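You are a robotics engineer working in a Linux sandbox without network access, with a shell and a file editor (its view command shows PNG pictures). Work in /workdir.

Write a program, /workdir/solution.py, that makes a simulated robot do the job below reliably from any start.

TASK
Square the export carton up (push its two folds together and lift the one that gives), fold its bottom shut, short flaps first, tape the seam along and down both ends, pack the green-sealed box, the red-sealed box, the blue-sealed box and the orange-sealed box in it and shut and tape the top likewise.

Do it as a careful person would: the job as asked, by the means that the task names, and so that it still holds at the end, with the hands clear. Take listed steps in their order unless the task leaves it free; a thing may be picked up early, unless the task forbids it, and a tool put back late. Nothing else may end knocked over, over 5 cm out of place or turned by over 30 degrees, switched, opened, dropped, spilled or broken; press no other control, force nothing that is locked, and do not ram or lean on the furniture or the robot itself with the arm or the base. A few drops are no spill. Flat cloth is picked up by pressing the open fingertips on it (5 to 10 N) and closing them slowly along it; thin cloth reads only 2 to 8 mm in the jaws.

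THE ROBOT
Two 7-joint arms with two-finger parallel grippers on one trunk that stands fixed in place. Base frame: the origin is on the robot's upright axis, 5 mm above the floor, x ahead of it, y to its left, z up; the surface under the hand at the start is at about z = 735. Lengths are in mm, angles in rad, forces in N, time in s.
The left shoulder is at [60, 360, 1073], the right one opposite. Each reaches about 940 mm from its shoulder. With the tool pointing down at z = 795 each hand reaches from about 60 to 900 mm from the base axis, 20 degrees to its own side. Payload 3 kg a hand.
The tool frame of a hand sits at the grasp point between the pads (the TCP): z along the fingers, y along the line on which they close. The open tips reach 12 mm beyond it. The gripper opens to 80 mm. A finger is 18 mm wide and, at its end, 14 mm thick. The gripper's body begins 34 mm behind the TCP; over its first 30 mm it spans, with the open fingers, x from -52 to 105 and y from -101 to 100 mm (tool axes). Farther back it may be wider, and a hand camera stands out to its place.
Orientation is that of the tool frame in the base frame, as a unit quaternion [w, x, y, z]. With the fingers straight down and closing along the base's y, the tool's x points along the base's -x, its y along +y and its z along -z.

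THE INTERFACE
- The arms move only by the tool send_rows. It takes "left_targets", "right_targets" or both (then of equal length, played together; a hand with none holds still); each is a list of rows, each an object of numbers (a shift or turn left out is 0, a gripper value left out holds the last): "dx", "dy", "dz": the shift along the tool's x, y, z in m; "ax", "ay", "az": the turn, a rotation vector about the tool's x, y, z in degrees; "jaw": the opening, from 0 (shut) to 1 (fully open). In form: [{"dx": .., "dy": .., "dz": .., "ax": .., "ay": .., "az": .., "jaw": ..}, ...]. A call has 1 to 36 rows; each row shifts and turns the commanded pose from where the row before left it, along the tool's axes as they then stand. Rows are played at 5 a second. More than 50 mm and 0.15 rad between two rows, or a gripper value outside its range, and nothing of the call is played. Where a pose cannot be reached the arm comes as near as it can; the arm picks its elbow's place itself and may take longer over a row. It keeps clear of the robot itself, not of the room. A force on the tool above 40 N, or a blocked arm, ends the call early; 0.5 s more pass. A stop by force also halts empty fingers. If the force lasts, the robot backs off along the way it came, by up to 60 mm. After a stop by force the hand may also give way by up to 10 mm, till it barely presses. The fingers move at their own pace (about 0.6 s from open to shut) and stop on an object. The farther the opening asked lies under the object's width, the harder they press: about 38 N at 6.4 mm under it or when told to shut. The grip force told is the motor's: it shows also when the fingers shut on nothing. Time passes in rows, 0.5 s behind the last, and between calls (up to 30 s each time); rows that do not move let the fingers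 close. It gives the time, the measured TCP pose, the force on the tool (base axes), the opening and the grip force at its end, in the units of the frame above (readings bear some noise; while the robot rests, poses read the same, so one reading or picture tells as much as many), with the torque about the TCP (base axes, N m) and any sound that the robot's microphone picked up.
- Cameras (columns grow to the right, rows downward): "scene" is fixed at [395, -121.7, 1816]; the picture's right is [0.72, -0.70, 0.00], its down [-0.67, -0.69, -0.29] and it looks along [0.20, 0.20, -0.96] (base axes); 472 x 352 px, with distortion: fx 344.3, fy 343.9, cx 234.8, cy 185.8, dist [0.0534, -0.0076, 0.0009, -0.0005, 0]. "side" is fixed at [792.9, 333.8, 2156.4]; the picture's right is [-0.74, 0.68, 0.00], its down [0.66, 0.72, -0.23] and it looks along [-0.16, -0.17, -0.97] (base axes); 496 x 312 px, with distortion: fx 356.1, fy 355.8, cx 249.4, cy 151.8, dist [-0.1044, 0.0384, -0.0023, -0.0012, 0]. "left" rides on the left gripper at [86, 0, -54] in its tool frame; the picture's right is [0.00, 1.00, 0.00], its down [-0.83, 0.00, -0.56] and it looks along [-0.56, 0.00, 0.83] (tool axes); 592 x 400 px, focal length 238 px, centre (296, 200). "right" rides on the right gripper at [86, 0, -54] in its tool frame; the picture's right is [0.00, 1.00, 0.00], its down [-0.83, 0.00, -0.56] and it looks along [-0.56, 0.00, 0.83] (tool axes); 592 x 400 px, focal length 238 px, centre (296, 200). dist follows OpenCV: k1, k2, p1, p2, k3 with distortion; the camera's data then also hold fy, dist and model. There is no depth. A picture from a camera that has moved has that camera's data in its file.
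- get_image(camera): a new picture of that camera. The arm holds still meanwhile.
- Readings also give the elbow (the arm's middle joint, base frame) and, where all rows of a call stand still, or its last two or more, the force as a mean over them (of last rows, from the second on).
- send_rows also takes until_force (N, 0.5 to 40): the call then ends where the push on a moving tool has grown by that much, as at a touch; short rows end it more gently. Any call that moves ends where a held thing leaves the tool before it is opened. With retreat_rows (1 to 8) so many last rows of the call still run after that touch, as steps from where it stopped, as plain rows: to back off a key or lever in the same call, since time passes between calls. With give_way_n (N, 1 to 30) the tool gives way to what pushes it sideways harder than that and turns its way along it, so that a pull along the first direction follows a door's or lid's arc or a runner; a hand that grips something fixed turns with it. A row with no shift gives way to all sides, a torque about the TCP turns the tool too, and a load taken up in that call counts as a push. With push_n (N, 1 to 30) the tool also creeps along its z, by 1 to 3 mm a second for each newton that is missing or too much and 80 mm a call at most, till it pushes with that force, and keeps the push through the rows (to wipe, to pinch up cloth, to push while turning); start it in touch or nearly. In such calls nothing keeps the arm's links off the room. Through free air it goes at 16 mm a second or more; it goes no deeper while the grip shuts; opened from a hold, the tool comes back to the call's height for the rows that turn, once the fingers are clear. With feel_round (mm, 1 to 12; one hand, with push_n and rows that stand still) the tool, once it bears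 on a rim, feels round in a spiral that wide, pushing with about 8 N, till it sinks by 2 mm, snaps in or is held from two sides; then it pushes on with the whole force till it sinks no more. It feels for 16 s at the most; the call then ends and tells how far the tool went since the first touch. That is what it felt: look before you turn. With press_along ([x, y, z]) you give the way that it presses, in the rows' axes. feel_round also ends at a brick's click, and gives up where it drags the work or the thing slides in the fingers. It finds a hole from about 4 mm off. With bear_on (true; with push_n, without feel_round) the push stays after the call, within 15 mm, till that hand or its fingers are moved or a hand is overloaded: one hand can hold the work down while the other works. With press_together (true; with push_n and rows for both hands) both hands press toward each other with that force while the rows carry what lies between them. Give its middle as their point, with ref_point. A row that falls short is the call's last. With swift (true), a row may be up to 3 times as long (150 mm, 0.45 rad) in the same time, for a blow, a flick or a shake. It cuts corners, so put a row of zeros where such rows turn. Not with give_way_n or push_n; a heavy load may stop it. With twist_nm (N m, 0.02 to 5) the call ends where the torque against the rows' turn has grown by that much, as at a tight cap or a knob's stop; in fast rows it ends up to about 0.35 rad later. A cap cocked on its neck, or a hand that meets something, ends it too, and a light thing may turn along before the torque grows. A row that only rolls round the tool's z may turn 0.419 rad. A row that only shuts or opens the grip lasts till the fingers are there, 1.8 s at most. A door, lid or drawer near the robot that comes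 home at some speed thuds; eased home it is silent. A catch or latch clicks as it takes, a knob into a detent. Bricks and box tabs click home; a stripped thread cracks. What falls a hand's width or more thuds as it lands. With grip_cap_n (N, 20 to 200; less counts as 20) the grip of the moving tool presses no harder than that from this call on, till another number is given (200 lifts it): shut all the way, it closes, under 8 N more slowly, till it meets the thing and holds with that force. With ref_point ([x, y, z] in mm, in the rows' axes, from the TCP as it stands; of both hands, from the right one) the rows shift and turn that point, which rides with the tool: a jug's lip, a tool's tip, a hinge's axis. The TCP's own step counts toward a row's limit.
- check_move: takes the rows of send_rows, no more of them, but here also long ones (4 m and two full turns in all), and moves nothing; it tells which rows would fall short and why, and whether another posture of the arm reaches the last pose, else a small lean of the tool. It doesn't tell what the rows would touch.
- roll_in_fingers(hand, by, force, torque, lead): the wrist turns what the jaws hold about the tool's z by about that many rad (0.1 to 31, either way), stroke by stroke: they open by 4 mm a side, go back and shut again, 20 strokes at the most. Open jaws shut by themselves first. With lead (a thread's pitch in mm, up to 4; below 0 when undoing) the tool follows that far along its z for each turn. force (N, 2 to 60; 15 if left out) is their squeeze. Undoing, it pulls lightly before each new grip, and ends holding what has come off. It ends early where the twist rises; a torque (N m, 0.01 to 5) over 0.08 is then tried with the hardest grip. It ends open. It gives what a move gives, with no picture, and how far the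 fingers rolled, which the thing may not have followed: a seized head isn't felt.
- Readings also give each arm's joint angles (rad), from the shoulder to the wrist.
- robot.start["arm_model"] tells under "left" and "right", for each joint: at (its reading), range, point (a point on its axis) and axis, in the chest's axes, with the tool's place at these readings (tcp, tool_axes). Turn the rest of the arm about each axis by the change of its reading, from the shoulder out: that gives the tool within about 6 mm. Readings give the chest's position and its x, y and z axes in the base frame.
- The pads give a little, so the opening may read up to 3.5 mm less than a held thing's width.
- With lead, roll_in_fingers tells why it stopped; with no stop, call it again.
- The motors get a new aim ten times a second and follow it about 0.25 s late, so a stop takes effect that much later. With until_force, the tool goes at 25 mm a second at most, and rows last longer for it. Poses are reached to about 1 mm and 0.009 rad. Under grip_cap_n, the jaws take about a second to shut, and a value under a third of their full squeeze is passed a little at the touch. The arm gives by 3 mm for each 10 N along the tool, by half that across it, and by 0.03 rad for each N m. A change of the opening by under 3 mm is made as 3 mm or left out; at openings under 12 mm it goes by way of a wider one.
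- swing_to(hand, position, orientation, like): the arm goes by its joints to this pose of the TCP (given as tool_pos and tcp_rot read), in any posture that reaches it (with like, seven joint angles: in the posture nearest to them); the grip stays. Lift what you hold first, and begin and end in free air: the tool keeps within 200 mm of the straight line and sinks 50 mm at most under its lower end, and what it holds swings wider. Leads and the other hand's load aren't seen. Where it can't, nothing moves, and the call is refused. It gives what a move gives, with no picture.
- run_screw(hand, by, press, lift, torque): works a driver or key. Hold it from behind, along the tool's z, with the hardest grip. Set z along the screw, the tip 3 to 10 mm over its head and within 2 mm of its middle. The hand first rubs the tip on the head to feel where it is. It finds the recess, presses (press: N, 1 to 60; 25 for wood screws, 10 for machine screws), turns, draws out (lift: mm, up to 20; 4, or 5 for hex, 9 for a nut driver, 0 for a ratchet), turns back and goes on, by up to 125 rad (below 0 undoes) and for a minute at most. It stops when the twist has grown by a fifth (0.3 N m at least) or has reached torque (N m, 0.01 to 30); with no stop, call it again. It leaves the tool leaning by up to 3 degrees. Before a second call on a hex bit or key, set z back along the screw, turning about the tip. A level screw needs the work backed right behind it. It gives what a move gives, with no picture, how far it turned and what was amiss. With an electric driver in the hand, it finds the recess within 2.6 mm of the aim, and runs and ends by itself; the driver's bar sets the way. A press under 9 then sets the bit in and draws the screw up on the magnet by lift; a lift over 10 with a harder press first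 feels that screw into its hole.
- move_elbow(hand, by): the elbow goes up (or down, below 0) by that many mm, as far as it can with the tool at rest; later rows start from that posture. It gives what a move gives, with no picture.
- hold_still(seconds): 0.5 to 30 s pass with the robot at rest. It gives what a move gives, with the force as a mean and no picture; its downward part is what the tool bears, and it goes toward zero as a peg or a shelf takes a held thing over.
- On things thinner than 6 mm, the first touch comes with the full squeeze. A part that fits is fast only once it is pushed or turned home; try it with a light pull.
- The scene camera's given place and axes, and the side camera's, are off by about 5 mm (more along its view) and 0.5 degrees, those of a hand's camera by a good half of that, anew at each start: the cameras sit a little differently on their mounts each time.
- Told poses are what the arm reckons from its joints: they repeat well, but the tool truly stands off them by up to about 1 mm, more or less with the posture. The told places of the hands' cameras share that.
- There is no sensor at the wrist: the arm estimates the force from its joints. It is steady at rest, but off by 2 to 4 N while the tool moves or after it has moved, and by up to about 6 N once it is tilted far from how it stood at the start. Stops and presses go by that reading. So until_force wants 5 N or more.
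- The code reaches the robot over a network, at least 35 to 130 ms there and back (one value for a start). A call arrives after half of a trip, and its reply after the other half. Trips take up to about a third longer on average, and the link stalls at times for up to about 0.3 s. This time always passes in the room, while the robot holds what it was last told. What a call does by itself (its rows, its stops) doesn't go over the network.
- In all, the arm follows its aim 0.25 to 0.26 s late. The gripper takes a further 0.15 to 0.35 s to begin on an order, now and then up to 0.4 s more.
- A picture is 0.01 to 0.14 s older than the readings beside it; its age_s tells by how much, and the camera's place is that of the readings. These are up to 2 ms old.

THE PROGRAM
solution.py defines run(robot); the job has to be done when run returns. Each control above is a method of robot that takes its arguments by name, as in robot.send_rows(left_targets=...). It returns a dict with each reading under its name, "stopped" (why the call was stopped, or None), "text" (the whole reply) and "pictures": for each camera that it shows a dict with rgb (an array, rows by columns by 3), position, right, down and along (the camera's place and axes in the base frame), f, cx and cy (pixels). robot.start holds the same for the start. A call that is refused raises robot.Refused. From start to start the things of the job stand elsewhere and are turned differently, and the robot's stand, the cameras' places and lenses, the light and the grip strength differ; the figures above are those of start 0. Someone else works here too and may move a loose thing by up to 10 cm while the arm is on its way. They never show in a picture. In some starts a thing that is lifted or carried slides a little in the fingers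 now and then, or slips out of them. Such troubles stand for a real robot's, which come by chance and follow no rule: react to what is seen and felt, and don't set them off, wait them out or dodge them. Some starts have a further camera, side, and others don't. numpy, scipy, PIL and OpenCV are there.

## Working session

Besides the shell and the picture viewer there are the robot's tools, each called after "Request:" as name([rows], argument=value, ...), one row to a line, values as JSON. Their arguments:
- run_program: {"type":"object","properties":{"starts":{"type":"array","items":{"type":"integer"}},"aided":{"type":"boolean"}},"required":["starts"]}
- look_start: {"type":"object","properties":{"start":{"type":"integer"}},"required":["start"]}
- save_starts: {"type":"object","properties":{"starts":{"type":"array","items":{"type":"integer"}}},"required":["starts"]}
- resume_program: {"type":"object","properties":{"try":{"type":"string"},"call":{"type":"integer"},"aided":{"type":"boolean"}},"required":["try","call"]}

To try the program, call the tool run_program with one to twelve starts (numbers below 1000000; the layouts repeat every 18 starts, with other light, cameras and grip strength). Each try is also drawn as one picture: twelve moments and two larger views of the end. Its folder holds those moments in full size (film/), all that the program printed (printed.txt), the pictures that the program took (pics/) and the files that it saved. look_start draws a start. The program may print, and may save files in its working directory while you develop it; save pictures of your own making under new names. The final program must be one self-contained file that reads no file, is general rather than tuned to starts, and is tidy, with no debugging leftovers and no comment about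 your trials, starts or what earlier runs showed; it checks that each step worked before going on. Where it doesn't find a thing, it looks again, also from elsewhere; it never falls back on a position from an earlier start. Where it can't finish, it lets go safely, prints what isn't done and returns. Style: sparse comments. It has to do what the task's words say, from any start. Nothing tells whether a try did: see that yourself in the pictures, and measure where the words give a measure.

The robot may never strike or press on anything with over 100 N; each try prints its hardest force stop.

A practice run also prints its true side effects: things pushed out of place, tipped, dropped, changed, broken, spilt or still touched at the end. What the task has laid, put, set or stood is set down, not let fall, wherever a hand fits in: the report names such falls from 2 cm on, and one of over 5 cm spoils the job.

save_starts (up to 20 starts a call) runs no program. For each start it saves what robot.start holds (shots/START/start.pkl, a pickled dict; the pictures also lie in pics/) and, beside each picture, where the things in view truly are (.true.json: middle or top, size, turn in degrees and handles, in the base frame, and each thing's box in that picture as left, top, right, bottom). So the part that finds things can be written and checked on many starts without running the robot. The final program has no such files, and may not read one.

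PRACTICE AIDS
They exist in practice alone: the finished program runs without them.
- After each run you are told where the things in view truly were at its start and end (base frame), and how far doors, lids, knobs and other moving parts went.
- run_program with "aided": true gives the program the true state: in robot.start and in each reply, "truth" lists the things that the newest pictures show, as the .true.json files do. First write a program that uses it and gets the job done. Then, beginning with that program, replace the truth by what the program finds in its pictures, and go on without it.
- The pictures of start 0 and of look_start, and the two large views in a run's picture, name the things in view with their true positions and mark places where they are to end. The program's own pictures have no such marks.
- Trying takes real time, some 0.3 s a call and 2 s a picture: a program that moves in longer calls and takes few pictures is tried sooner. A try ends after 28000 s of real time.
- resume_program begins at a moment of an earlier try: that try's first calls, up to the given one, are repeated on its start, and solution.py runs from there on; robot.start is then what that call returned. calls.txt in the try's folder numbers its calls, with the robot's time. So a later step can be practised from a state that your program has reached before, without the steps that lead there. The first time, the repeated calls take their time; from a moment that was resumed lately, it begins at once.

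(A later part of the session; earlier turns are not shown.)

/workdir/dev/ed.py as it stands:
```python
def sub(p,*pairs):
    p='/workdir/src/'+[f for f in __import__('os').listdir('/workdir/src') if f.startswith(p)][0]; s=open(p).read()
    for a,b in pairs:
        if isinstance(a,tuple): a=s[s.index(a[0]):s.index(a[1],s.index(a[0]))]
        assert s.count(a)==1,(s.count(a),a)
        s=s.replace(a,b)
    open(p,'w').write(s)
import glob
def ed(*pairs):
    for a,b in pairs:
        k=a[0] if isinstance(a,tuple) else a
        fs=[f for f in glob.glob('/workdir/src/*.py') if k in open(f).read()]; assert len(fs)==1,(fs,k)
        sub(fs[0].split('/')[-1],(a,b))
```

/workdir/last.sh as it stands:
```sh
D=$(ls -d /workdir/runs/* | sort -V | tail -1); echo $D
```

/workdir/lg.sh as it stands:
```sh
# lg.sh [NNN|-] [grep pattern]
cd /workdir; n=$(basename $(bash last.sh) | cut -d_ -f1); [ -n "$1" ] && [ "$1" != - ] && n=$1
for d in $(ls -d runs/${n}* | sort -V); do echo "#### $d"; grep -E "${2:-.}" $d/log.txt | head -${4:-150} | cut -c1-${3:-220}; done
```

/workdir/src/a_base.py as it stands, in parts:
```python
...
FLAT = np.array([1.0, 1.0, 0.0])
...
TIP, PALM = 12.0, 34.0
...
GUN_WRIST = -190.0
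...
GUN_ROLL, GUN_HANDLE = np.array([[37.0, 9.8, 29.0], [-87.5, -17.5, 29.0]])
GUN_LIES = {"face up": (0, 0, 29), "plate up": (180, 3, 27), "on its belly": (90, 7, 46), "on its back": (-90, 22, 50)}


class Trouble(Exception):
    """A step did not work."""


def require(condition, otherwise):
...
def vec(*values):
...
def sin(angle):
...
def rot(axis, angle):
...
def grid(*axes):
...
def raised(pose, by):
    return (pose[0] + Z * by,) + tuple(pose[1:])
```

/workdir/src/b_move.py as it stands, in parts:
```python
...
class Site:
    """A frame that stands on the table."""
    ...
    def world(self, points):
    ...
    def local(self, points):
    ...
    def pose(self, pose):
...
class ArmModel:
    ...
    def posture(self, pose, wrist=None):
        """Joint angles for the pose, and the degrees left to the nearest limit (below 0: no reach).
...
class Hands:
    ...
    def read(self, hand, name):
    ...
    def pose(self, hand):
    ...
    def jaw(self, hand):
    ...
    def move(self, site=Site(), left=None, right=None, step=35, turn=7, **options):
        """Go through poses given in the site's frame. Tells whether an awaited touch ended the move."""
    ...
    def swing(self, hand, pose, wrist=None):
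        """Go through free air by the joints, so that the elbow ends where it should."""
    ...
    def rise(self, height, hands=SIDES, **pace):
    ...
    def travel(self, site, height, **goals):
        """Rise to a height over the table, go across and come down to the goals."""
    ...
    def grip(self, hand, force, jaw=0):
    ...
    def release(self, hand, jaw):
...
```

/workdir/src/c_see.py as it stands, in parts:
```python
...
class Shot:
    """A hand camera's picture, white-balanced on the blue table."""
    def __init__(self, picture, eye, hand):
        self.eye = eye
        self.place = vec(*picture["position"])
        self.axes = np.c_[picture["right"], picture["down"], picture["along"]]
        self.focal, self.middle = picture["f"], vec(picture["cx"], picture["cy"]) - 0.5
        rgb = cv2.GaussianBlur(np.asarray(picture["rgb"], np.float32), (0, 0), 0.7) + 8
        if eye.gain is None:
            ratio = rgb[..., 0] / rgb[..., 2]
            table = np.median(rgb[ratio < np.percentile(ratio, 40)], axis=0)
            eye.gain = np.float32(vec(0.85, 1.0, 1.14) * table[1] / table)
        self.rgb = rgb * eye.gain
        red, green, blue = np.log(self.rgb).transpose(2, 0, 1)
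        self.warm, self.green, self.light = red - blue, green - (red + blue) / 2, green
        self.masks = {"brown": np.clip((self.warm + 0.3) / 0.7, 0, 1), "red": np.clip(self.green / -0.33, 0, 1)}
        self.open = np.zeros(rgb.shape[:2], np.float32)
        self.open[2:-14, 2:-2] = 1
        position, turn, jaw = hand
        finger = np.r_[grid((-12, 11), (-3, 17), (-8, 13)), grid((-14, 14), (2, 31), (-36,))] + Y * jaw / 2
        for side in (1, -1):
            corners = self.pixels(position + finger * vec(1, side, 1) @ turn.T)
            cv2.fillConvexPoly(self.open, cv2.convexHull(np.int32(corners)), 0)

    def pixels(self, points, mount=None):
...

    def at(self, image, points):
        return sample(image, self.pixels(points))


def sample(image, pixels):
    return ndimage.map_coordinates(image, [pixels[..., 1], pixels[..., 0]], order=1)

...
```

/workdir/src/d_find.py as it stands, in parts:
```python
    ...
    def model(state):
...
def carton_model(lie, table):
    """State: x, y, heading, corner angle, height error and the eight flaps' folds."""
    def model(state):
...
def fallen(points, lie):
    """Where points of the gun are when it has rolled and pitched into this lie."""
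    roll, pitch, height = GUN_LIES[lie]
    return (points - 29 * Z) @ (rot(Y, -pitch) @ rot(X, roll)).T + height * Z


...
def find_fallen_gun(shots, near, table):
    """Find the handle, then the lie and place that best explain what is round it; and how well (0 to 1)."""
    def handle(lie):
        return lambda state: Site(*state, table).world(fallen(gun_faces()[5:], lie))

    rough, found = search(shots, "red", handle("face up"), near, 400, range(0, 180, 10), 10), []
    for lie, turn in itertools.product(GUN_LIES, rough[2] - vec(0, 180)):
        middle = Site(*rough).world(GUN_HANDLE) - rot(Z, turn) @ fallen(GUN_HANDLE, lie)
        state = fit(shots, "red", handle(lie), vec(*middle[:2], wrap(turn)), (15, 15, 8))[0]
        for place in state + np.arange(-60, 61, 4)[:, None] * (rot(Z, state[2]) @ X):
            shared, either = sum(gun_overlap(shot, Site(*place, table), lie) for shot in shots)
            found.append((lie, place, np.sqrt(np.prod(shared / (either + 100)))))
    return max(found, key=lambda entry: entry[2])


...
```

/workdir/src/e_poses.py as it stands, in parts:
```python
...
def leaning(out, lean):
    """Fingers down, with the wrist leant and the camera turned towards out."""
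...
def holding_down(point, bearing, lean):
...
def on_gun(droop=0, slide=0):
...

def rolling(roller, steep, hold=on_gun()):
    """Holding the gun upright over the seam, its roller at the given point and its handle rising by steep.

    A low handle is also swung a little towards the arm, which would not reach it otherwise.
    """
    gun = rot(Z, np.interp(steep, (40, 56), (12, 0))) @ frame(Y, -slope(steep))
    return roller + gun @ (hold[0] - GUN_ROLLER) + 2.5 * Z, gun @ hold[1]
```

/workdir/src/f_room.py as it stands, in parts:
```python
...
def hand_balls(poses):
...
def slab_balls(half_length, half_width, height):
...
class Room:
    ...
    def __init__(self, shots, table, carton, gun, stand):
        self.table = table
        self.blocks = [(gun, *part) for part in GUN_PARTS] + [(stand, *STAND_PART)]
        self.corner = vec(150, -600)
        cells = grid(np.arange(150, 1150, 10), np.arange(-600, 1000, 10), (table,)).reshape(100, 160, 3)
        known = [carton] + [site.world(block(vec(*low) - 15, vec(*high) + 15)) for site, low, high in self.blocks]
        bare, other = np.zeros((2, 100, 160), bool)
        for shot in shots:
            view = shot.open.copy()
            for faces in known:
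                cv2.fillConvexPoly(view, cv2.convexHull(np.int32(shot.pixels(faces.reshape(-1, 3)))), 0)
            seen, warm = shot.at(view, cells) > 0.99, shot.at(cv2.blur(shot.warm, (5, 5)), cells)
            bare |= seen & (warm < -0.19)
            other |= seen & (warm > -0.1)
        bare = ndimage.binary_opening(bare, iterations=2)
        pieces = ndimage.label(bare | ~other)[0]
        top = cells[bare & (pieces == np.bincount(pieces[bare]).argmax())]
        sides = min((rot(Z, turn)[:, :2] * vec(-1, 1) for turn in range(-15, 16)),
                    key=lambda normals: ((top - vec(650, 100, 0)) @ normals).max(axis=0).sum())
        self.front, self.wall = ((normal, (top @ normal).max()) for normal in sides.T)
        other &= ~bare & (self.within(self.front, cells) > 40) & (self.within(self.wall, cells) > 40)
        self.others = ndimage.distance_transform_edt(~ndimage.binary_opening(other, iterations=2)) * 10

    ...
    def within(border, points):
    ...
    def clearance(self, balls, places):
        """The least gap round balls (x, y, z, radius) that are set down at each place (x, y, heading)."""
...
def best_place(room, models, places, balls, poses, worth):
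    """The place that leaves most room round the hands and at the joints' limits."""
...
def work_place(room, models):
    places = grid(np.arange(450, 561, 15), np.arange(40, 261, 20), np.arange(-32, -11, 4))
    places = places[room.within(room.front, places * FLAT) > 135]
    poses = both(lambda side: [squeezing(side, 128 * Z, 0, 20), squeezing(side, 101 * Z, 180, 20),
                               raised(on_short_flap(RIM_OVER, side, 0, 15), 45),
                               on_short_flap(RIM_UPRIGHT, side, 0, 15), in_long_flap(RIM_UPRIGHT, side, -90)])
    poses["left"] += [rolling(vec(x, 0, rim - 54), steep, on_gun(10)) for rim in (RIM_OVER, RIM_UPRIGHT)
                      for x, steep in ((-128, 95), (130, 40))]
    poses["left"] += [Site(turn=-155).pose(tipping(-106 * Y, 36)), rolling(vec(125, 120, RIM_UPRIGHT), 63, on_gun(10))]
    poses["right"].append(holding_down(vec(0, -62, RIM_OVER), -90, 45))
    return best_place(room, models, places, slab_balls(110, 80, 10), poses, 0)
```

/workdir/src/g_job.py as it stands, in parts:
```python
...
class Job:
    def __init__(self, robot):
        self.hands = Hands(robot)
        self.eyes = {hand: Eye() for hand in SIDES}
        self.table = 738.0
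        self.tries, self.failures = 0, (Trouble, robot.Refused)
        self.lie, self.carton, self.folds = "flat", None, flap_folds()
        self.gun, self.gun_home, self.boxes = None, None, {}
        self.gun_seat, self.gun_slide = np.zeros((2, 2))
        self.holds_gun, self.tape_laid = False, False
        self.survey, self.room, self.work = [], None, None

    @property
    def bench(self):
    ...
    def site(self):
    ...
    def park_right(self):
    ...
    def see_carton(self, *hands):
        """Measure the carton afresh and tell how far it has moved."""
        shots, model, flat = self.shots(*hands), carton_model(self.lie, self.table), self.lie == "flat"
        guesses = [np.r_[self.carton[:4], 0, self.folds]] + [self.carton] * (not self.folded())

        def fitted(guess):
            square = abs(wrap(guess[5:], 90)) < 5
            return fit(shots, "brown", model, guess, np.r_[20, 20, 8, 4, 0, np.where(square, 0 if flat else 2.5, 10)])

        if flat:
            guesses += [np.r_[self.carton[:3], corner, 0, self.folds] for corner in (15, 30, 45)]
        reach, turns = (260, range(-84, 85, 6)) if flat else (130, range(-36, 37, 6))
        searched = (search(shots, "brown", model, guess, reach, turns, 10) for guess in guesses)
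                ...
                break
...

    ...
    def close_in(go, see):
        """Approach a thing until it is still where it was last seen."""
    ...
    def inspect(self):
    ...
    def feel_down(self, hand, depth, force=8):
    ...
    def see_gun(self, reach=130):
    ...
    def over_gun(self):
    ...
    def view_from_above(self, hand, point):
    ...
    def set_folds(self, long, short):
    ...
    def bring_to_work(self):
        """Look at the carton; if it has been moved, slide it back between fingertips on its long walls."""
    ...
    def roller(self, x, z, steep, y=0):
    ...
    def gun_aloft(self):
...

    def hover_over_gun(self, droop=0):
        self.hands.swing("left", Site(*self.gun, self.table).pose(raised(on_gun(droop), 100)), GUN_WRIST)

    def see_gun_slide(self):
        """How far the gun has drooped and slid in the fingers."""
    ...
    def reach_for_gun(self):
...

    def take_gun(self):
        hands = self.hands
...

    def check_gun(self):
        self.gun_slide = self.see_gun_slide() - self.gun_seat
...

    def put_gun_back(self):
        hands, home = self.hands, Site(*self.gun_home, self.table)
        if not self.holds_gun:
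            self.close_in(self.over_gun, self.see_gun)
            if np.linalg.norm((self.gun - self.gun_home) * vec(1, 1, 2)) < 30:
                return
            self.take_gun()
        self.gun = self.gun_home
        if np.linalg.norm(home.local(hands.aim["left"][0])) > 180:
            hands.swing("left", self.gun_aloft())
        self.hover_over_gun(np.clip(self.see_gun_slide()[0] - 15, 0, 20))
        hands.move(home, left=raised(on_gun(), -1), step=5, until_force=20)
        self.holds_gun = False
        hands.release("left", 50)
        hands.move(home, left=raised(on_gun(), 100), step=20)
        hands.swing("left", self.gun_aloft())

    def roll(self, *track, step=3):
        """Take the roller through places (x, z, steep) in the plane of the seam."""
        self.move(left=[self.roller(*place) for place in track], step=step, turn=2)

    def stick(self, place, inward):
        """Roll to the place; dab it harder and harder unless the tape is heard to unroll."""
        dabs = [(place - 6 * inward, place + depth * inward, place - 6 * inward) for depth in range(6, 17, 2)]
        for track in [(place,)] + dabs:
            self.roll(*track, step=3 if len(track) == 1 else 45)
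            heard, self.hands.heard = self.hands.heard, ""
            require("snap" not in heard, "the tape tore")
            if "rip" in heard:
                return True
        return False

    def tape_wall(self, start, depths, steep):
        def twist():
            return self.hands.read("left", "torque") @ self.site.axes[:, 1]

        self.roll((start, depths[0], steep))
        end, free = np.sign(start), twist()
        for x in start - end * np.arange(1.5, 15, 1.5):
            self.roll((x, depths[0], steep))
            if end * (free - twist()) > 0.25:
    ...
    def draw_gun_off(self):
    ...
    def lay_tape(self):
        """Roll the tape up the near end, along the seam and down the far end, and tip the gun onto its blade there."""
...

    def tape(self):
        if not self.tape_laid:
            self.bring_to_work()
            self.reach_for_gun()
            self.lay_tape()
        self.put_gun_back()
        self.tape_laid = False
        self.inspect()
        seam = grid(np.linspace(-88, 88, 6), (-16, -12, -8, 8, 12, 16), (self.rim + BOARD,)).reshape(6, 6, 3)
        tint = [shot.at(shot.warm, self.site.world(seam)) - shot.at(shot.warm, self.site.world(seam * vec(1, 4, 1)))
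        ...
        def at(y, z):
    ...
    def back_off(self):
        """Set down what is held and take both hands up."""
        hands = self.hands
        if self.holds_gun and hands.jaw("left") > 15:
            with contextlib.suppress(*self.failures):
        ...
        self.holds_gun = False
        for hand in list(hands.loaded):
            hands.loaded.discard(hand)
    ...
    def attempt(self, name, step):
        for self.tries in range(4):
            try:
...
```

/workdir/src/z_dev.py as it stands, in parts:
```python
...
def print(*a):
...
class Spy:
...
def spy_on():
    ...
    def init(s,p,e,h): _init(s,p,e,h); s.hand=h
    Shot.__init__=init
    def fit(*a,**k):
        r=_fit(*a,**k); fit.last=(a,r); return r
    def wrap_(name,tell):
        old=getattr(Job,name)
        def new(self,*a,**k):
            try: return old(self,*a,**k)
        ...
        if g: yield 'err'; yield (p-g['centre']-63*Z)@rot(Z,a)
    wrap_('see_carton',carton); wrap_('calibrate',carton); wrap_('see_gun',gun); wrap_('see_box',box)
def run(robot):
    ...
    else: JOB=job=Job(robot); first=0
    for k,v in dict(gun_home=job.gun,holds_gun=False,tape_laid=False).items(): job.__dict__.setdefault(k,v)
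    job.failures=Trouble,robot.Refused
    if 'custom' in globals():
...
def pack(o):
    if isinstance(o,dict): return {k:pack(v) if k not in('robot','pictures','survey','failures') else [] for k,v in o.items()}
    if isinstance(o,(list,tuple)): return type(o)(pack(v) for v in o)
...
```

```bash
cd /workdir && python3 - <<'E'
exec(open('/workdir/dev/ed.py').read())
ed(('''    def at(self, image, points):
        return sample(image, self.pixels(points))
''','''    def at(self, image, points):
        return sample(image, self.pixels(points))

    def leave_out(self, faces):
        cv2.fillConvexPoly(self.open, cv2.convexHull(np.int32(self.pixels(faces.reshape(-1, 3)))), 0)
'''),
('''            corners = self.pixels(position + finger * vec(1, side, 1) @ turn.T)
            cv2.fillConvexPoly(self.open, cv2.convexHull(np.int32(corners)), 0)
''','''            self.leave_out(position + finger * vec(1, side, 1) @ turn.T)
'''),
('''            view = shot.open.copy()
            for faces in known:
                cv2.fillConvexPoly(view, cv2.convexHull(np.int32(shot.pixels(faces.reshape(-1, 3)))), 0)
            seen, warm = shot.at(view, cells)''','''            for faces in known:
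                shot.leave_out(faces)
            seen, warm = shot.at(shot.open, cells)'''),
('def rolling(','''def on_fallen_gun(lie):
    """A plate that lies uppermost covers the usual place of the grip."""
    return fallen(on_gun(slide=20 * (lie == "plate up"))[0], lie), on_gun()[1]


def gun_on_its_roll():
    """Holding a gun that was picked up plate up, turned to stand on its roll with the handle clear of the table."""
    gun = rot(Y, 24) @ rot(X, -90)
    return 55 * Z + gun @ (on_gun(slide=20)[0] - GUN_ROLL), gun @ rot(X, 180) @ on_gun()[1]


def rolling('''),
('''    return best_place(room, models, places, slab_balls(110, 80, 10), poses, 0)
''','''    return best_place(room, models, places, slab_balls(110, 80, 10), poses, 0)


def gun_shift(room, models, gun, lie, least):
    """How to slide a fallen gun so that it can be gripped or toppled."""
    shifts = grid(range(-180, 181, 30), range(-180, 181, 30), (0,))
    ways = np.linalg.norm(shifts, axis=1)
    allowed = (ways >= least) & ((ways == 0) | (room.within(room.front, gun * FLAT + shifts) > 120))
    balls = np.r_[slab_balls(150, 60, 30) + (0, 85 * sin(GUN_LIES[lie][0]), 0, 0), hand_balls([on_fallen_gun(lie)])]
    poses = {"left": [(vec(-100, 0, 130), leaning(rot(Z, 180 - gun[2]) @ X, 0))], "right": []}
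    return best_place(room, models, gun + shifts[allowed], balls, poses, -(ways / 40 + 4 * (ways > 0))[allowed]) - gun


def rolling_over_place(room, models):
    places = grid(np.arange(400, 800, 50), np.arange(200, 700, 50), np.arange(-180, 180, 30))
    places = places[room.within(room.front, places * FLAT) > 200]
    poses = {"left": [gun_on_its_roll(), withdrawn(gun_on_its_roll(), 70), raised(gun_on_its_roll(), 220)], "right": []}
    return best_place(room, models, places, slab_balls(190, 90, 30) - (65, 60, 0, 0), poses, 0)


def poking(room, model, points):
    """Poses for the shut fingertips at points over the table, leant and turned as room and reach allow."""
    choices = []
    for bearing, lean in itertools.product(range(0, 360, 30), range(-40, 41, 20)):
        turn = leaning(rot(Z, bearing) @ X, lean)
        way = [(point - turn @ (TIP * Z), turn, 0) for point in points]
        spare = min(model.posture(raised(pose, room.table))[1] for pose in (way[0], way[-1]))
        choices.append((min(room.clearance(hand_balls(way), np.zeros((1, 3)))[0], 2 * spare, 30) - abs(lean) / 5, way))
    return max(choices, key=lambda choice: choice[0])[1]
'''),
('''    return (pose[0] + Z * by,) + tuple(pose[1:])
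''','''    return (pose[0] + Z * by,) + tuple(pose[1:])


def withdrawn(pose, by):
    return pose[0] - by * pose[1][:, 2], pose[1]
'''),
('''        self.holds_gun, self.tape_laid = False, False''','''        self.gun_taken, self.tape_laid = False, False'''),
('''        self.hands.swing("left", Site(*self.gun, self.table).pose(raised(on_gun(droop), 100)), GUN_WRIST)
''','''        pose = Site(*self.gun, self.table).pose(raised(on_gun(droop), height))
        self.hands.swing("left", pose, GUN_WRIST if -20 < self.gun[2] < 60 else None)
'''),
('def hover_over_gun(self, droop=0):','def hover_over_gun(self, droop=0, height=100):'),
(('    def take_gun(self):','    def check_gun'),'''    def grip_gun(self, lie="face up"):
        hands, rest, hold = self.hands, Site(*self.gun, self.table), on_fallen_gun(lie)
        hands.move(rest, left=raised(hold, 55) + (50,), step=20)
        hands.move(rest, left=hold, step=10)
        self.gun_taken = True
        require(abs(hands.grip("left", 200) - 22) < 3, "the gun's handle is not in the fingers")
        self.gun_seat = self.see_gun_slide()
        hands.move(rest, left=raised(hold, 100), step=15)

    def take_gun(self):
        self.close_in(self.hover_over_gun, self.see_gun)
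        self.gun_home = self.gun_home if self.tries else self.gun
        self.grip_gun()
        self.check_gun()

'''),
(('    def put_gun_back(self):','    def roll('),'''    def put_gun_back(self):
        hands, home = self.hands, Site(*self.gun_home, self.table)
        self.gun = self.gun_home
        if np.linalg.norm(home.local(hands.aim["left"][0])) > 180:
            hands.swing("left", self.gun_aloft())
        self.hover_over_gun(np.clip(self.see_gun_slide()[0] - 15, 0, 20))
        hands.move(home, left=raised(on_gun(), -1), step=5, until_force=20)
        hands.release("left", 50)
        hands.move(home, left=raised(on_gun(), 100) + (80,), step=20)
        require(self.see_gun() < 50, "the gun did not stay where it was put")
        self.gun_taken = False
        hands.swing("left", self.gun_aloft())

    def see_fallen_gun(self):
        """How the gun lies, and whether that is sure. If it is not found, the next look goes elsewhere."""
        for _ in range(3):
            point, shots = vec(*self.gun[:2], self.table + 170), []
            for aside in min(70, self.room.within(self.room.wall, point) - 170) - vec(0, 140):
                self.view_from_above("left", point + aside * Y)
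                shots += self.shots("left")
                shots[-1].leave_out(carton_model(self.lie, self.table)(self.carton))
            lie, self.gun, likeness = find_fallen_gun(shots, self.gun, self.table)
            if likeness < 0.25:
                self.gun = self.site.world(rot(Z, next(self.bearings)) @ X * 260) * FLAT
            elif likeness > 0.65 or np.linalg.norm((self.gun - point)[:2]) < 60:
                return lie, likeness > 0.55
        raise Trouble("the tape gun is not in view")

    def poke(self, points):
        """Bring the left fingertips to the first of these points in the gun's frame; give the poses for all."""
        way = [self.bench.pose(pose) for pose in poking(self.room, self.hands.models["left"], Site(*self.gun).world(points))]
        self.hands.travel(Site(), self.table + 340, left=raised(way[0], 60))
        self.hands.move(left=way[0], step=12)
        return way

    def drag_gun(self, lie, shift):
        top = fallen(GUN_ROLL, lie) * FLAT + 55 * Z
        way = self.poke(top + np.array([70 * Z, 0 * Z, shift @ rot(Z, self.gun[2])]))
        require(self.feel_down("left", 85), "the fingertips did not meet the gun")
        pressing = self.hands.aim["left"][0] - 3 * Z
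        self.hands.move(left=[(pressing, way[0][1]), (pressing + shift, way[0][1])], step=8)
        self.gun = self.gun + shift

    def topple_gun(self, lie):
        """Push the top of the roll over, about the plate's lower edge."""
        side = sin(GUN_LIES[lie][0])
        edge = fallen(GUN_ROLL * FLAT, lie) * FLAT
        arc = [rot(X, -side * tilt) @ vec(0, -side * gap, 85) for tilt, gap in ((0, 90), (0, 70), (20, 70), (45, 65))]
        self.hands.move(left=self.poke(edge + np.array(arc)), step=6)

    def stand_gun_on_its_roll(self):
        hands, spot = self.hands, Site(*rolling_over_place(self.room, self.hands.models), self.table)
        hands.swing("left", spot.pose(raised(gun_on_its_roll(), 220)))
        hands.move(spot, left=raised(gun_on_its_roll(), 30), step=20)
        self.feel_down("left", 35, 6)
        hands.release("left", 80)
        hands.move(left=withdrawn(hands.aim["left"], 70), step=8)
        self.gun = spot.origin * FLAT

    def recover_gun(self):
        """Bring a gun that has slipped out of the fingers back to its place, face up."""
        self.inspect()
        self.park_right()
        self.room.blocks[:-1] = [(self.site, (-110, -80, 0), (110, 80, self.rim + 50))]
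        for _ in range(10):
            lie, sure = self.see_fallen_gun()
            if sure and lie == "face up" and np.linalg.norm((self.gun - self.gun_home) * vec(1, 1, 2)) < 30:
                self.gun_taken = False
                return
            shift = gun_shift(self.room, self.hands.models, self.gun, lie, 0 if sure else 80)
            if shift.any():
                self.drag_gun(lie, shift)
            elif lie.startswith("on its"):
                self.topple_gun(lie)
            else:
                self.hover_over_gun(height=300)
                self.grip_gun(lie)
                self.hands.rise(self.table + 340, step=20)
                (self.put_gun_back if lie == "face up" else self.stand_gun_on_its_roll)()
        raise Trouble("the tape gun could not be laid back")

'''),
('''    def tape(self):
        if not self.tape_laid:
            self.bring_to_work()
            self.reach_for_gun()
            self.lay_tape()
        self.put_gun_back()
''','''    def tape(self):
        if self.gun_taken:
            self.recover_gun()
        if not self.tape_laid:
            self.bring_to_work()
            self.reach_for_gun()
            self.lay_tape()
            self.put_gun_back()
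'''),
(('        if self.holds_gun and hands.jaw','        for hand in list(hands.loaded)'),'''        if self.gun_taken and "left" in hands.loaded:
            with contextlib.suppress(*self.failures):
                if hands.jaw("left") > 15:
                    self.draw_gun_off()
                    self.park_right()
                    self.put_gun_back()
            if self.gun_taken:
                self.gun = hands.pose("left")[0] * FLAT
'''),
('for self.tries in range(4):','for self.tries in range(6):'),
('dict(gun_home=job.gun,holds_gun=False,tape_laid=False)','dict(gun_home=job.gun,gun_taken=False,tape_laid=False)'),
('''    job.failures=Trouble,robot.Refused''','''    job.failures=Trouble,robot.Refused; job.bearings=itertools.cycle((120,40,170,80,0))'''),
("'survey','failures')","'survey','failures','bearings')"),
('''        self.survey, self.room, self.work = [], None, None
''','''        self.survey, self.room, self.work = [], None, None
        self.bearings = itertools.cycle((120, 40, 170, 80, 0))
'''),
("wrap_('see_gun',gun);","wrap_('see_gun',gun); wrap_('see_fallen_gun',gun);"),
("""yield f"z{g['centre'][2]-self.table:.1f}\"""","""yield f"z{g['centre'][2]-self.table:.1f} tilt{g['tilt']}\""""),
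('''    Shot.__init__=init
''','''    Shot.__init__=init
    for fn in('find_fallen_gun','gun_shift','rolling_over_place'):
        def logged(*a,_f=globals()[fn],_n=fn):
            r=_f(*a); print('#',_n,r); return r
        globals()[fn]=logged
'''),
)
E
grep -n "self.tries" src/*.py | cut -c1-170
cat > dev/c2.py <<'E'
def custom(job):
    h=job.hands; h.loaded=set(); job.gun_taken=True; job.tape_laid=True; job.gun_home=job.gun; job.gun=vec(480,290,0); job.set_folds(90,90); job.tries=1
    job.recover_gun(); print('DONE')
E
python3 build.py from=089_start10:9 custom=dev/c2.py
```

```text
src/g_job.py:13:        self.tries, self.failures = 0, (Trouble, robot.Refused)
src/g_job.py:42:        shift = (vec(0, 0, 0), vec(-60, 50, -30), vec(40, -60, -20))[self.tries % 3]
src/g_job.py:51:                          **both(lambda side: station(rot(Z, 15 * (self.tries % 2)) @ Y * side, self.rim)))
src/g_job.py:142:        self.hands.travel(self.bench, 370, left=viewing(vec(620 + 60 * self.tries, 370, 0), -X, -8, 500))
src/g_job.py:150:        views = [viewing(self.bench.local(point), out, lean, 290 + 30 * self.tries) for lean in range(-15, 31, 5)]
src/g_job.py:424:        self.gun_home = self.gun_home if self.tries else self.gun
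src/g_job.py:702:        for self.tries in range(6):
resume 089_start10 call 169
```

```bash
cd /workdir && python3 - <<'E'
exec(open('/workdir/dev/ed.py').read())
ed(('620 + 60 * self.tries,','620 + 60 * (self.tries % 3),'),('290 + 30 * self.tries)','290 + 30 * (self.tries % 4))'))
E
python3 build.py from=089_start10:9 custom=dev/c2.py
```

```text
resume 089_start10 call 169
```

Request:
resume_program(try="089_start10", call=281, aided=true)

```text
start 10: the program ran to its end; ended at 758 s after 96 calls; force stops 0; side effects: none; picture: runs/093_start10/film.png
truly, at the start (base frame, mm): green-sealed box middle [592.0, -68.0, 803.0], turned -148.0 degrees; export carton inside top [525.0, 267.0, 814.0], turned -149.0 degrees; red-sealed box middle [621.0, -118.0, 803.0], turned -148.0 degrees; blue-sealed box middle [654.0, -166.0, 803.0], turned -148.0 degrees; orange-sealed box middle [683.0, -216.0, 803.0], turned -148.0 degrees; ribbed foam stand middle [638.0, -142.0, 753.0], turned -148.0 degrees; export carton back wall middle [432.0, 130.0, 747.0], turned to 178.0 degrees (shut 90.0, open 0.0); export carton back bottom flap middle [374.0, 228.0, 747.0], turned to 0.0 degrees (shut 90.0, open 0.0); export carton left bottom flap middle [530.0, 317.0, 744.0], turned to 0.0 degrees (shut 90.0, open 0.0); export carton left wall middle [587.0, 223.0, 744.0], turned to 2.0 degrees (shut 90.0, open 0.0); export carton front bottom flap middle [502.0, 305.0, 738.0], turned to 0.0 degrees (shut 90.0, open 0.0); export carton left top flap middle [643.0, 129.0, 744.0], turned to 0.0 degrees (shut 90.0, open 0.0); export carton back top flap middle [491.0, 33.0, 747.0], turned to 0.0 degrees (shut 90.0, open 0.0); export carton front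 top flap middle [620.0, 110.0, 738.0], turned to 0.0 degrees (shut 90.0, open 0.0)
truly, at the end (base frame, mm): export carton middle [472.0, 87.0, 887.0], turned -12.0 degrees; green-sealed box middle [592.0, -68.0, 803.0], turned -148.0 degrees; export carton inside top [487.0, 162.0, 957.0], turned -12.0 degrees; red-sealed box middle [621.0, -118.0, 803.0], turned -148.0 degrees; blue-sealed box middle [654.0, -166.0, 803.0], turned -148.0 degrees; orange-sealed box middle [683.0, -216.0, 803.0], turned -148.0 degrees; export carton back bottom flap middle [498.0, 200.0, 963.0], turned to 90.2 degrees (shut 90.0, open 0.0); export carton right bottom flap middle [556.0, 149.0, 959.0], turned to 90.0 degrees (shut 90.0, open 0.0); export carton back wall middle [506.0, 237.0, 887.0], turned to 91.1 degrees (shut 90.0, open 0.0); export carton left bottom flap middle [421.0, 176.0, 959.0], turned to 90.0 degrees (shut 90.0, open 0.0); export carton front bottom flap middle [479.0, 124.0, 963.0], turned to 90.3 degrees (shut 90.0, open 0.0); export carton right wall middle [593.0, 140.0, 887.0], turned to 88.9 degrees (shut 90.0, open 0.0); export carton left wall middle [384.0, 184.0, 887.0], turned to 88.9 degrees (shut 90.0, open 0.0); export carton back top flap middle [505.0, 236.0, 774.0], turned to 1.3 degrees (shut 90.0, open 0.0); export carton right top flap middle [593.0, 140.0, 778.0], turned to -0.1 degrees (shut 90.0, open 0.0); ribbed foam stand middle [638.0, -142.0, 753.0], turned -148.0 degrees
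truly, parts that move: export carton back wall turns from 90 (shut) to 0 (open) degrees: 178 at the start, 91.1 to 178 on the way, 91.1 at the end; export carton back bottom flap turns from 90 (shut) to 0 (open) degrees: 0 at the start, 0 to 90.2 on the way, 90.2 at the end; export carton left bottom flap turns from 90 (shut) to 0 (open) degrees: 0 at the start, 0 to 90 on the way, 90 at the end; export carton left wall turns from 90 (shut) to 0 (open) degrees: 2 at the start, 2 to 88.9 on the way, 88.9 at the end; export carton front bottom flap turns from 90 (shut) to 0 (open) degrees: 0 at the start, 0 to 90.3 on the way, 90.3 at the end; export carton left top flap turns from 90 (shut) to 0 (open) degrees: 0 at the start, 0 to 1.3 on the way, 1.3 at the end; export carton back top flap turns from 90 (shut) to 0 (open) degrees: 0 at the start, 0 to 1.3 on the way, 1.3 at the end; export carton front top flap turns from 90 (shut) to 0 (open) degrees: 0 at the start, 0 to 1.1 on the way, 1.1 at the end
```

```bash
cd /workdir && bash lg.sh - . 200 | grep -v view_from
```

```text
#### runs/093_start10
  170 stations l F[-2 0 1] w79.6 
  171 stations r F[-1 2 -2] w79.7 
  172 stations swing l F[-1 -1 0] w79.6 
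  173 stations l F[-2 -1 1] w79.6 r F[0 1 0] w79.7 
* see_carton p2 m0.80 [488.4 161.3 -13.6  89.2   0. ] [90 90 90 90 2 3 2 2] err [-0.3 -0.9 -1.7] th89 z151.1 
  176 stations l F[-1 -1 0] w79.6 
  177 stations r F[0 0 -2] w79.7 
  178 stations l F[-2 -2 0] w79.6 r F[2 0 -2] w79.7 
* see_carton p4 m0.79 [488.4 161.7 -14.1  89.5   0. ] [90 90 90 90 2 2 2 2] err [-0.3 -0.5 -2.3] th89 z151.1 
  181 park_right swing r F[0 2 -1] w79.7 
  182 park_right r F[0 2 -1] w79.7 
# find_fallen_gun ('plate up', array([394.9, 367.7,  -0.3]), np.float64(0.7008367682706076))
* see_fallen_gun p6 m0.48 [394.9 367.7  -0.3]
# gun_shift [180.  30.   0.]
  189 poke swing l F[0 -1 1] w79.6 
  190 poke l F[-1 -1 1] w0.0 
  191 poke l F[-1 0 0] w0.0 
  192 feel_down l F[0 0 2] w0.0  stopped in row 34 (left hand): touch
  193 drag_gun l F[-5 -1 10] w0.0 
# find_fallen_gun ('plate up', array([552.5, 398.8,  -0.9]), np.float64(0.7306121077931292))
* see_fallen_gun p8 m0.34 [552.5 398.8  -0.9] err [-0.5 -0.2  0.1] z26.9 tilt176
# gun_shift [0. 0. 0.]
  201 hover_over_gun swing l F[-2 0 0] w79.9 
  202 grip_gun l F[-2 0 0] w50.0 
  203 grip_gun l F[-2 0 0] w50.0 
  204 grip_gun l F[-1 -1 1] w21.9 
  206 grip_gun l F[0 -1 -3] w21.9 
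  207 recover_gun l F[-1 -1 -4] w21.9 
# rolling_over_place [450. 400. 150.]
  208 stand_gun_on_its_roll swing l F[0 1 -5] w21.9 
  209 stand_gun_on_its_roll l F[0 0 -5] w21.9 
  210 feel_down l F[-1 0 -6] w21.9  stopped in row 18 (left hand): touch
  211 stand_gun_on_its_roll l F[-1 -1 0] w80.1 
  212 stand_gun_on_its_roll WALL[190 180 92] l F[0 0 -1] w80.1 
# find_fallen_gun ('on its back', array([492.4, 400.6, 139.7]), np.float64(0.3131223967763752))
* see_fallen_gun p11 m0.22 [492.4 400.6 139.7] err [ -8.7 -19.   -8.3] z76.9 tilt90
# gun_shift [90. 30.  0.]
  220 poke swing l F[-1 0 1] w80.1 
  221 poke l F[-2 -1 0] w0.0 
  222 poke l F[-2 0 1] w0.0 
  223 feel_down l F[0 0 2] w0.0  stopped in row 10 (left hand): touch
  224 drag_gun l F[0 -1 1] w0.0 
# find_fallen_gun ('on its back', array([534.7, 347.1, 144.9]), np.float64(0.8282385000043592))
* see_fallen_gun p13 m0.55 [534.7 347.1 144.9] err [-1.1  0.3 -0.1] z48.9 tilt90
# gun_shift [30. 60.  0.]
  232 poke swing l F[-1 -1 0] w79.6 
  233 poke l F[-2 0 2] w0.0 
  234 poke l F[-1 -2 0] w0.0 
  235 feel_down l F[-1 0 0] w0.0  stopped in row 12 (left hand): touch
  236 drag_gun l F[1 1 10] w0.0 
# find_fallen_gun ('face up', array([585.2, 447. , 143.8]), np.float64(0.781104894524935))
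* see_fallen_gun p15 m0.44 [585.2 447.  143.8] err [-1.5  0.1 -0.2] z28.9 tilt0
# gun_shift [0. 0. 0.]
  244 hover_over_gun swing l F[-2 0 3] w80.1 
  245 grip_gun l F[-1 0 1] w50.0 
  246 grip_gun l F[-1 0 2] w50.0 
  247 grip_gun l F[-1 0 2] w21.9 
  249 grip_gun l F[0 -1 -3] w21.9 
  250 recover_gun l F[-1 0 -3] w21.9 
  251 put_gun_back swing l F[-1 1 -4] w21.9 
  253 hover_over_gun swing l F[-1 -2 -3] w21.9 
  254 put_gun_back l F[-1 -2 -1] w21.9 
  255 put_gun_back l F[-1 0 0] w50.0 
  256 put_gun_back l F[-1 0 0] w80.1 
* see_gun p18 m0.63 [623.3 582.3  11. ] err [-1.6  0.6  0. ] z28.9 tilt0
  258 put_gun_back swing l F[-1 0 0] w80.1 
# find_fallen_gun ('face up', array([624.8, 580.8,  10.3]), np.float64(0.8605012256542908))
* see_fallen_gun p20 m0.36 [624.8 580.8  10.3]
DONE
```

```bash
cd /workdir && python3 - <<'E'
exec(open('/workdir/dev/ed.py').read())
ed((('GUN_LIES = {','\n\n\nclass Trouble'),'''# Ways for the gun to lie: roll, pitch and the height of its middle.
FACE_UP, PLATE_UP, ON_EDGE = (0, 0, 29), (180, 3, 27), [(90, 7, 46), (-90, 22, 50), (-90, 0, 65), (-90, -20, 77)]'''),
('roll, pitch, height = GUN_LIES[lie]','roll, pitch, height = lie'),
('handle("face up")','handle(FACE_UP)'),
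('itertools.product(GUN_LIES, rough','itertools.product([FACE_UP, PLATE_UP] + ON_EDGE, rough'),
('(lie == "plate up")','(lie == PLATE_UP)'),
('sin(GUN_LIES[lie][0]), 0, 0)','sin(lie[0]), 0, 0)'),
('side = sin(GUN_LIES[lie][0])\n        edge = fallen(GUN_ROLL * FLAT, lie) * FLAT','side, edge = sin(lie[0]), fallen(GUN_ROLL * FLAT, lie) * FLAT'),
('lie="face up"','lie=FACE_UP'),('sure and lie == "face up"','sure and lie == FACE_UP'),('lie.startswith("on its")','lie in ON_EDGE'),
('if lie == "face up" else','if lie == FACE_UP else'),
(('    poses = {"left": [gun_on_its_roll(), ','def poking'),'''    hold = gun_on_its_roll()
    balls = np.r_[slab_balls(190, 110, 30) - (65, 80, 0, 0), hand_balls([withdrawn(hold, 130)])]
    return best_place(room, models, places, balls, {"left": [hold, withdrawn(hold, 70), raised(hold, 220)], "right": []}, 0)


'''))
E
cat > dev/c2.py <<'E'
def custom(job):
    h=job.hands; rng=np.random.default_rng(SEED); job.gun_home=job.gun
    for n in range(DROPS):
        job.tries=1; job.park_right()
        try:
            job.reach_for_gun(); job.take_gun(); h.swing('left',job.gun_aloft())
            k=rng.integers(4)
            if k:
                a,b=job.gun_aloft(),job.site.pose(job.roller(rng.uniform(-135,100),60,rng.uniform(70,90),125)); u=min(1,rng.uniform(.3,1.4))
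                h.swing('left',(a[0]+(b[0]-a[0])*u,a[1]@Rotation.from_rotvec(u*Rotation.from_matrix(a[1].T@b[1]).as_rotvec()).as_matrix()))
            print('== DROP',n,k and u,'call',h.robot.n); h.release('left',80)
        except job.failures as e: print('== REAL',e)
        h.loaded.add('left'); h.move(left=[h.aim['left']+(0,)]*5); job.back_off()
        if not job.attempt('recover',job.recover_gun): print('FAILED'); return
    print('DONE')
SEED,DROPS=1,4
E
python3 build.py from=091_start40:9 custom=dev/c2.py
cat > gl.sh <<'E'
bash /workdir/lg.sh ${1:--} '^#|^==|see_fallen|Trying|REFUSED|FAILED|DONE|Error|limit|blocked|reach|WALL|heard|Q\[' 170 300 | sed 's/np.float64(\(0\...\)[0-9]*)/\1/; s/array//; s/find_fallen_gun//; s/see_fallen_gun p[0-9]* m[0-9.]* \[[^]]*\]//'
E
```

```text
resume 091_start40 call 158
```

Request:
resume_program(try="091_start40", call=158, aided=true)

```text
start 40: the program ran to its end; ended at 421 s after 49 calls; force stops 0; side effects: none; picture: runs/094_start40/film.png
truly, at the start (base frame, mm): green-sealed box middle [700.0, -342.0, 806.0], turned 34.0 degrees; export carton inside top [524.0, 155.0, 818.0], turned -155.0 degrees; red-sealed box middle [670.0, -293.0, 806.0], turned 34.0 degrees; blue-sealed box middle [636.0, -246.0, 806.0], turned 34.0 degrees; orange-sealed box middle [606.0, -196.0, 806.0], turned 34.0 degrees; ribbed foam stand middle [652.0, -270.0, 756.0], turned 34.0 degrees; export carton left wall middle [581.0, 104.0, 747.0], turned to 2.0 degrees (shut 90.0, open 0.0); export carton left top flap middle [627.0, 5.0, 747.0], turned to 0.0 degrees (shut 90.0, open 0.0); carton leaflet middle [943.0, 44.0, 872.0], turned -100.0 degrees; export carton left bottom flap middle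 [534.0, 204.0, 747.0], turned to 0.0 degrees (shut 90.0, open 0.0); export carton front top flap middle [601.0, -12.0, 741.0], turned to 0.0 degrees (shut 90.0, open 0.0); export carton front bottom flap middle [505.0, 195.0, 741.0], turned to 0.0 degrees (shut 90.0, open 0.0)
truly, at the end (base frame, mm): export carton middle [278.0, -196.0, 891.0], turned -73.0 degrees; green-sealed box middle [700.0, -342.0, 806.0], turned 34.0 degrees; export carton inside top [352.0, -174.0, 960.0], turned -73.0 degrees; red-sealed box middle [670.0, -293.0, 806.0], turned 34.0 degrees; blue-sealed box middle [636.0, -246.0, 806.0], turned 34.0 degrees; orange-sealed box middle [606.0, -196.0, 806.0], turned 34.0 degrees; export carton back bottom flap middle [398.0, -160.0, 992.0], turned to 48.5 degrees (shut 90.0, open 0.0); export carton left bottom flap middle [332.0, -108.0, 964.0], turned to 86.8 degrees (shut 90.0, open 0.0); export carton front bottom flap middle [305.0, -188.0, 992.0], turned to 48.4 degrees (shut 90.0, open 0.0); export carton right bottom flap middle [371.0, -240.0, 964.0], turned to 86.8 degrees (shut 90.0, open 0.0); export carton back wall middle [425.0, -152.0, 891.0], turned to 90.1 degrees (shut 90.0, open 0.0); export carton left wall middle [321.0, -72.0, 891.0], turned to 89.9 degrees (shut 90.0, open 0.0); export carton right wall middle [383.0, -276.0, 891.0], turned to 89.9 degrees (shut 90.0, open 0.0); export carton back top flap middle [426.0, -152.0, 777.0], turned to -1.2 degrees (shut 90.0, open 0.0); export carton left top flap middle [321.0, -73.0, 781.0], turned to 1.3 degrees (shut 90.0, open 0.0); red tape gun middle [469.0, 289.0, 766.0], turned 41.0 degrees
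truly, parts that move: export carton left wall turns from 90 (shut) to 0 (open) degrees: 2 at the start, 2 to 135 on the way, 89.9 at the end; export carton left top flap turns from 90 (shut) to 0 (open) degrees: 0 at the start, 0 to 1.4 on the way, 1.3 at the end; export carton left bottom flap turns from 90 (shut) to 0 (open) degrees: 0 at the start, 0 to 142.4 on the way, 86.8 at the end; export carton front top flap turns from 90 (shut) to 0 (open) degrees: 0 at the start, 0 to 1.7 on the way, 1.7 at the end; export carton front bottom flap turns from 90 (shut) to 0 (open) degrees: 0 at the start, -90.7 to 86.1 on the way, 48.4 at the end; export carton back bottom flap turns from 90 (shut) to 0 (open) degrees: 0 at the start, -91.9 to 86.9 on the way, 48.5 at the end; export carton back top flap turns from 90 (shut) to 0 (open) degrees: 0 at the start, -1.2 to 1.7 on the way, -1.2 at the end; export carton right top flap turns from 90 (shut) to 0 (open) degrees: -0 at the start, -0.1 to -0 on the way, -0.1 at the end
```

```bash
cd /workdir && bash gl.sh
```

```text
#### runs/094_start40
== DROP 0 1 call 174
  175  l F[4 -3 -1] w80.0  heard: thud
Trying to recover: the carton does not look as it should (match 0.14)
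Trying to recover: the carton does not look as it should (match 0.07)
Trying to recover: the carton does not look as it should (match 0.15)
Trying to recover: the carton does not look as it should (match 0.08)
Trying to recover: the carton does not look as it should (match 0.15)
Trying to recover: the carton does not look as it should (match 0.10)
FAILED
```

```bash
cd /workdir && python3 - <<'E'
exec(open('/workdir/dev/ed.py').read())
ed(('if flat else (130, range(-36, 37, 6))','if flat or self.tries else (130, range(-36, 37, 6))'))
E
cp dev/c2.py dev/drop.py; python3 - <<'E'
s=open('/workdir/dev/drop.py').read()
s=s.replace("job.tries=1; job.park_right()","job.tries=1; job.bring_to_work(); job.over_gun(); job.move(right=[holding_down(vec(40,0,job.rim+z),-45,30) for z in(80,40,20,5,-5.5)])")
open('/workdir/dev/drop.py','w').write(s)
E
cat > dev/c2.py <<'E'
def custom(job):
    job.gun_home=job.gun; job.gun=vec(400,200,0); job.gun_taken=True
    print(job.attempt('recover',job.recover_gun), job.attempt('bring',job.bring_to_work)); print('DONE')
E
python3 build.py from=091_start40:9 custom=dev/c2.py; tail -2 runs/094_start40/calls.txt
```

```text
resume 091_start40 call 158
206 421.0 s get_image
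207 421.1 s get_image
```

Request:
resume_program(try="094_start40", call=178, aided=true)

```text
start 40: the program ran to its end; ended at 971 s after 312 calls; force stops 0; side effects: none; picture: runs/095_start40/film.png
truly, at the start (base frame, mm): green-sealed box middle [700.0, -342.0, 806.0], turned 34.0 degrees; export carton inside top [524.0, 155.0, 818.0], turned -155.0 degrees; red-sealed box middle [670.0, -293.0, 806.0], turned 34.0 degrees; blue-sealed box middle [636.0, -246.0, 806.0], turned 34.0 degrees; orange-sealed box middle [606.0, -196.0, 806.0], turned 34.0 degrees; ribbed foam stand middle [652.0, -270.0, 756.0], turned 34.0 degrees; export carton left wall middle [581.0, 104.0, 747.0], turned to 2.0 degrees (shut 90.0, open 0.0); export carton left top flap middle [627.0, 5.0, 747.0], turned to 0.0 degrees (shut 90.0, open 0.0); carton leaflet middle [943.0, 44.0, 872.0], turned -100.0 degrees; export carton left bottom flap middle [534.0, 204.0, 747.0], turned to 0.0 degrees (shut 90.0, open 0.0); export carton front top flap middle [601.0, -12.0, 741.0], turned to 0.0 degrees (shut 90.0, open 0.0); export carton front bottom flap middle [505.0, 195.0, 741.0], turned to 0.0 degrees (shut 90.0, open 0.0)
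truly, at the end (base frame, mm): export carton middle [278.0, -196.0, 891.0], turned -73.0 degrees; green-sealed box middle [700.0, -342.0, 806.0], turned 34.0 degrees; red-sealed box middle [670.0, -293.0, 806.0], turned 34.0 degrees; blue-sealed box middle [636.0, -246.0, 806.0], turned 34.0 degrees; orange-sealed box middle [606.0, -196.0, 806.0], turned 34.0 degrees; export carton front bottom flap middle [305.0, -188.0, 992.0], turned to 48.4 degrees (shut 90.0, open 0.0); export carton back bottom flap middle [398.0, -160.0, 992.0], turned to 48.5 degrees (shut 90.0, open 0.0); export carton left bottom flap middle [332.0, -108.0, 964.0], turned to 86.8 degrees (shut 90.0, open 0.0); export carton right bottom flap middle [371.0, -240.0, 964.0], turned to 86.8 degrees (shut 90.0, open 0.0); export carton back wall middle [425.0, -152.0, 891.0], turned to 90.1 degrees (shut 90.0, open 0.0); export carton left wall middle [321.0, -72.0, 891.0], turned to 89.9 degrees (shut 90.0, open 0.0); export carton right wall middle [383.0, -276.0, 891.0], turned to 89.9 degrees (shut 90.0, open 0.0); export carton back top flap middle [426.0, -152.0, 777.0], turned to -1.2 degrees (shut 90.0, open 0.0); export carton front top flap middle [279.0, -196.0, 777.0], turned to 1.7 degrees (shut 90.0, open 0.0); export carton left top flap middle [321.0, -73.0, 781.0], turned to 1.3 degrees (shut 90.0, open 0.0); export carton right top flap middle [382.0, -277.0, 781.0], turned to -0.1 degrees (shut 90.0, open 0.0)
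truly, parts that move: export carton left wall turns from 90 (shut) to 0 (open) degrees: 2 at the start, 2 to 89.9 on the way, 89.9 at the end; export carton left top flap turns from 90 (shut) to 0 (open) degrees: 0 at the start, 0 to 1.4 on the way, 1.3 at the end; export carton left bottom flap turns from 90 (shut) to 0 (open) degrees: 0 at the start, 0 to 87.5 on the way, 86.8 at the end; export carton front top flap turns from 90 (shut) to 0 (open) degrees: 0 at the start, 0 to 1.7 on the way, 1.7 at the end; export carton front bottom flap turns from 90 (shut) to 0 (open) degrees: 0 at the start, 0 to 48.8 on the way, 48.4 at the end; export carton back bottom flap turns from 90 (shut) to 0 (open) degrees: 49.1 at the start, 48.5 to 49.1 on the way, 48.5 at the end; export carton right bottom flap turns from 90 (shut) to 0 (open) degrees: 87.5 at the start, 86.8 to 87.5 on the way, 86.8 at the end; export carton back wall turns from 90 (shut) to 0 (open) degrees: 90.9 at the start, 90.1 to 90.9 on the way, 90.1 at the end
```

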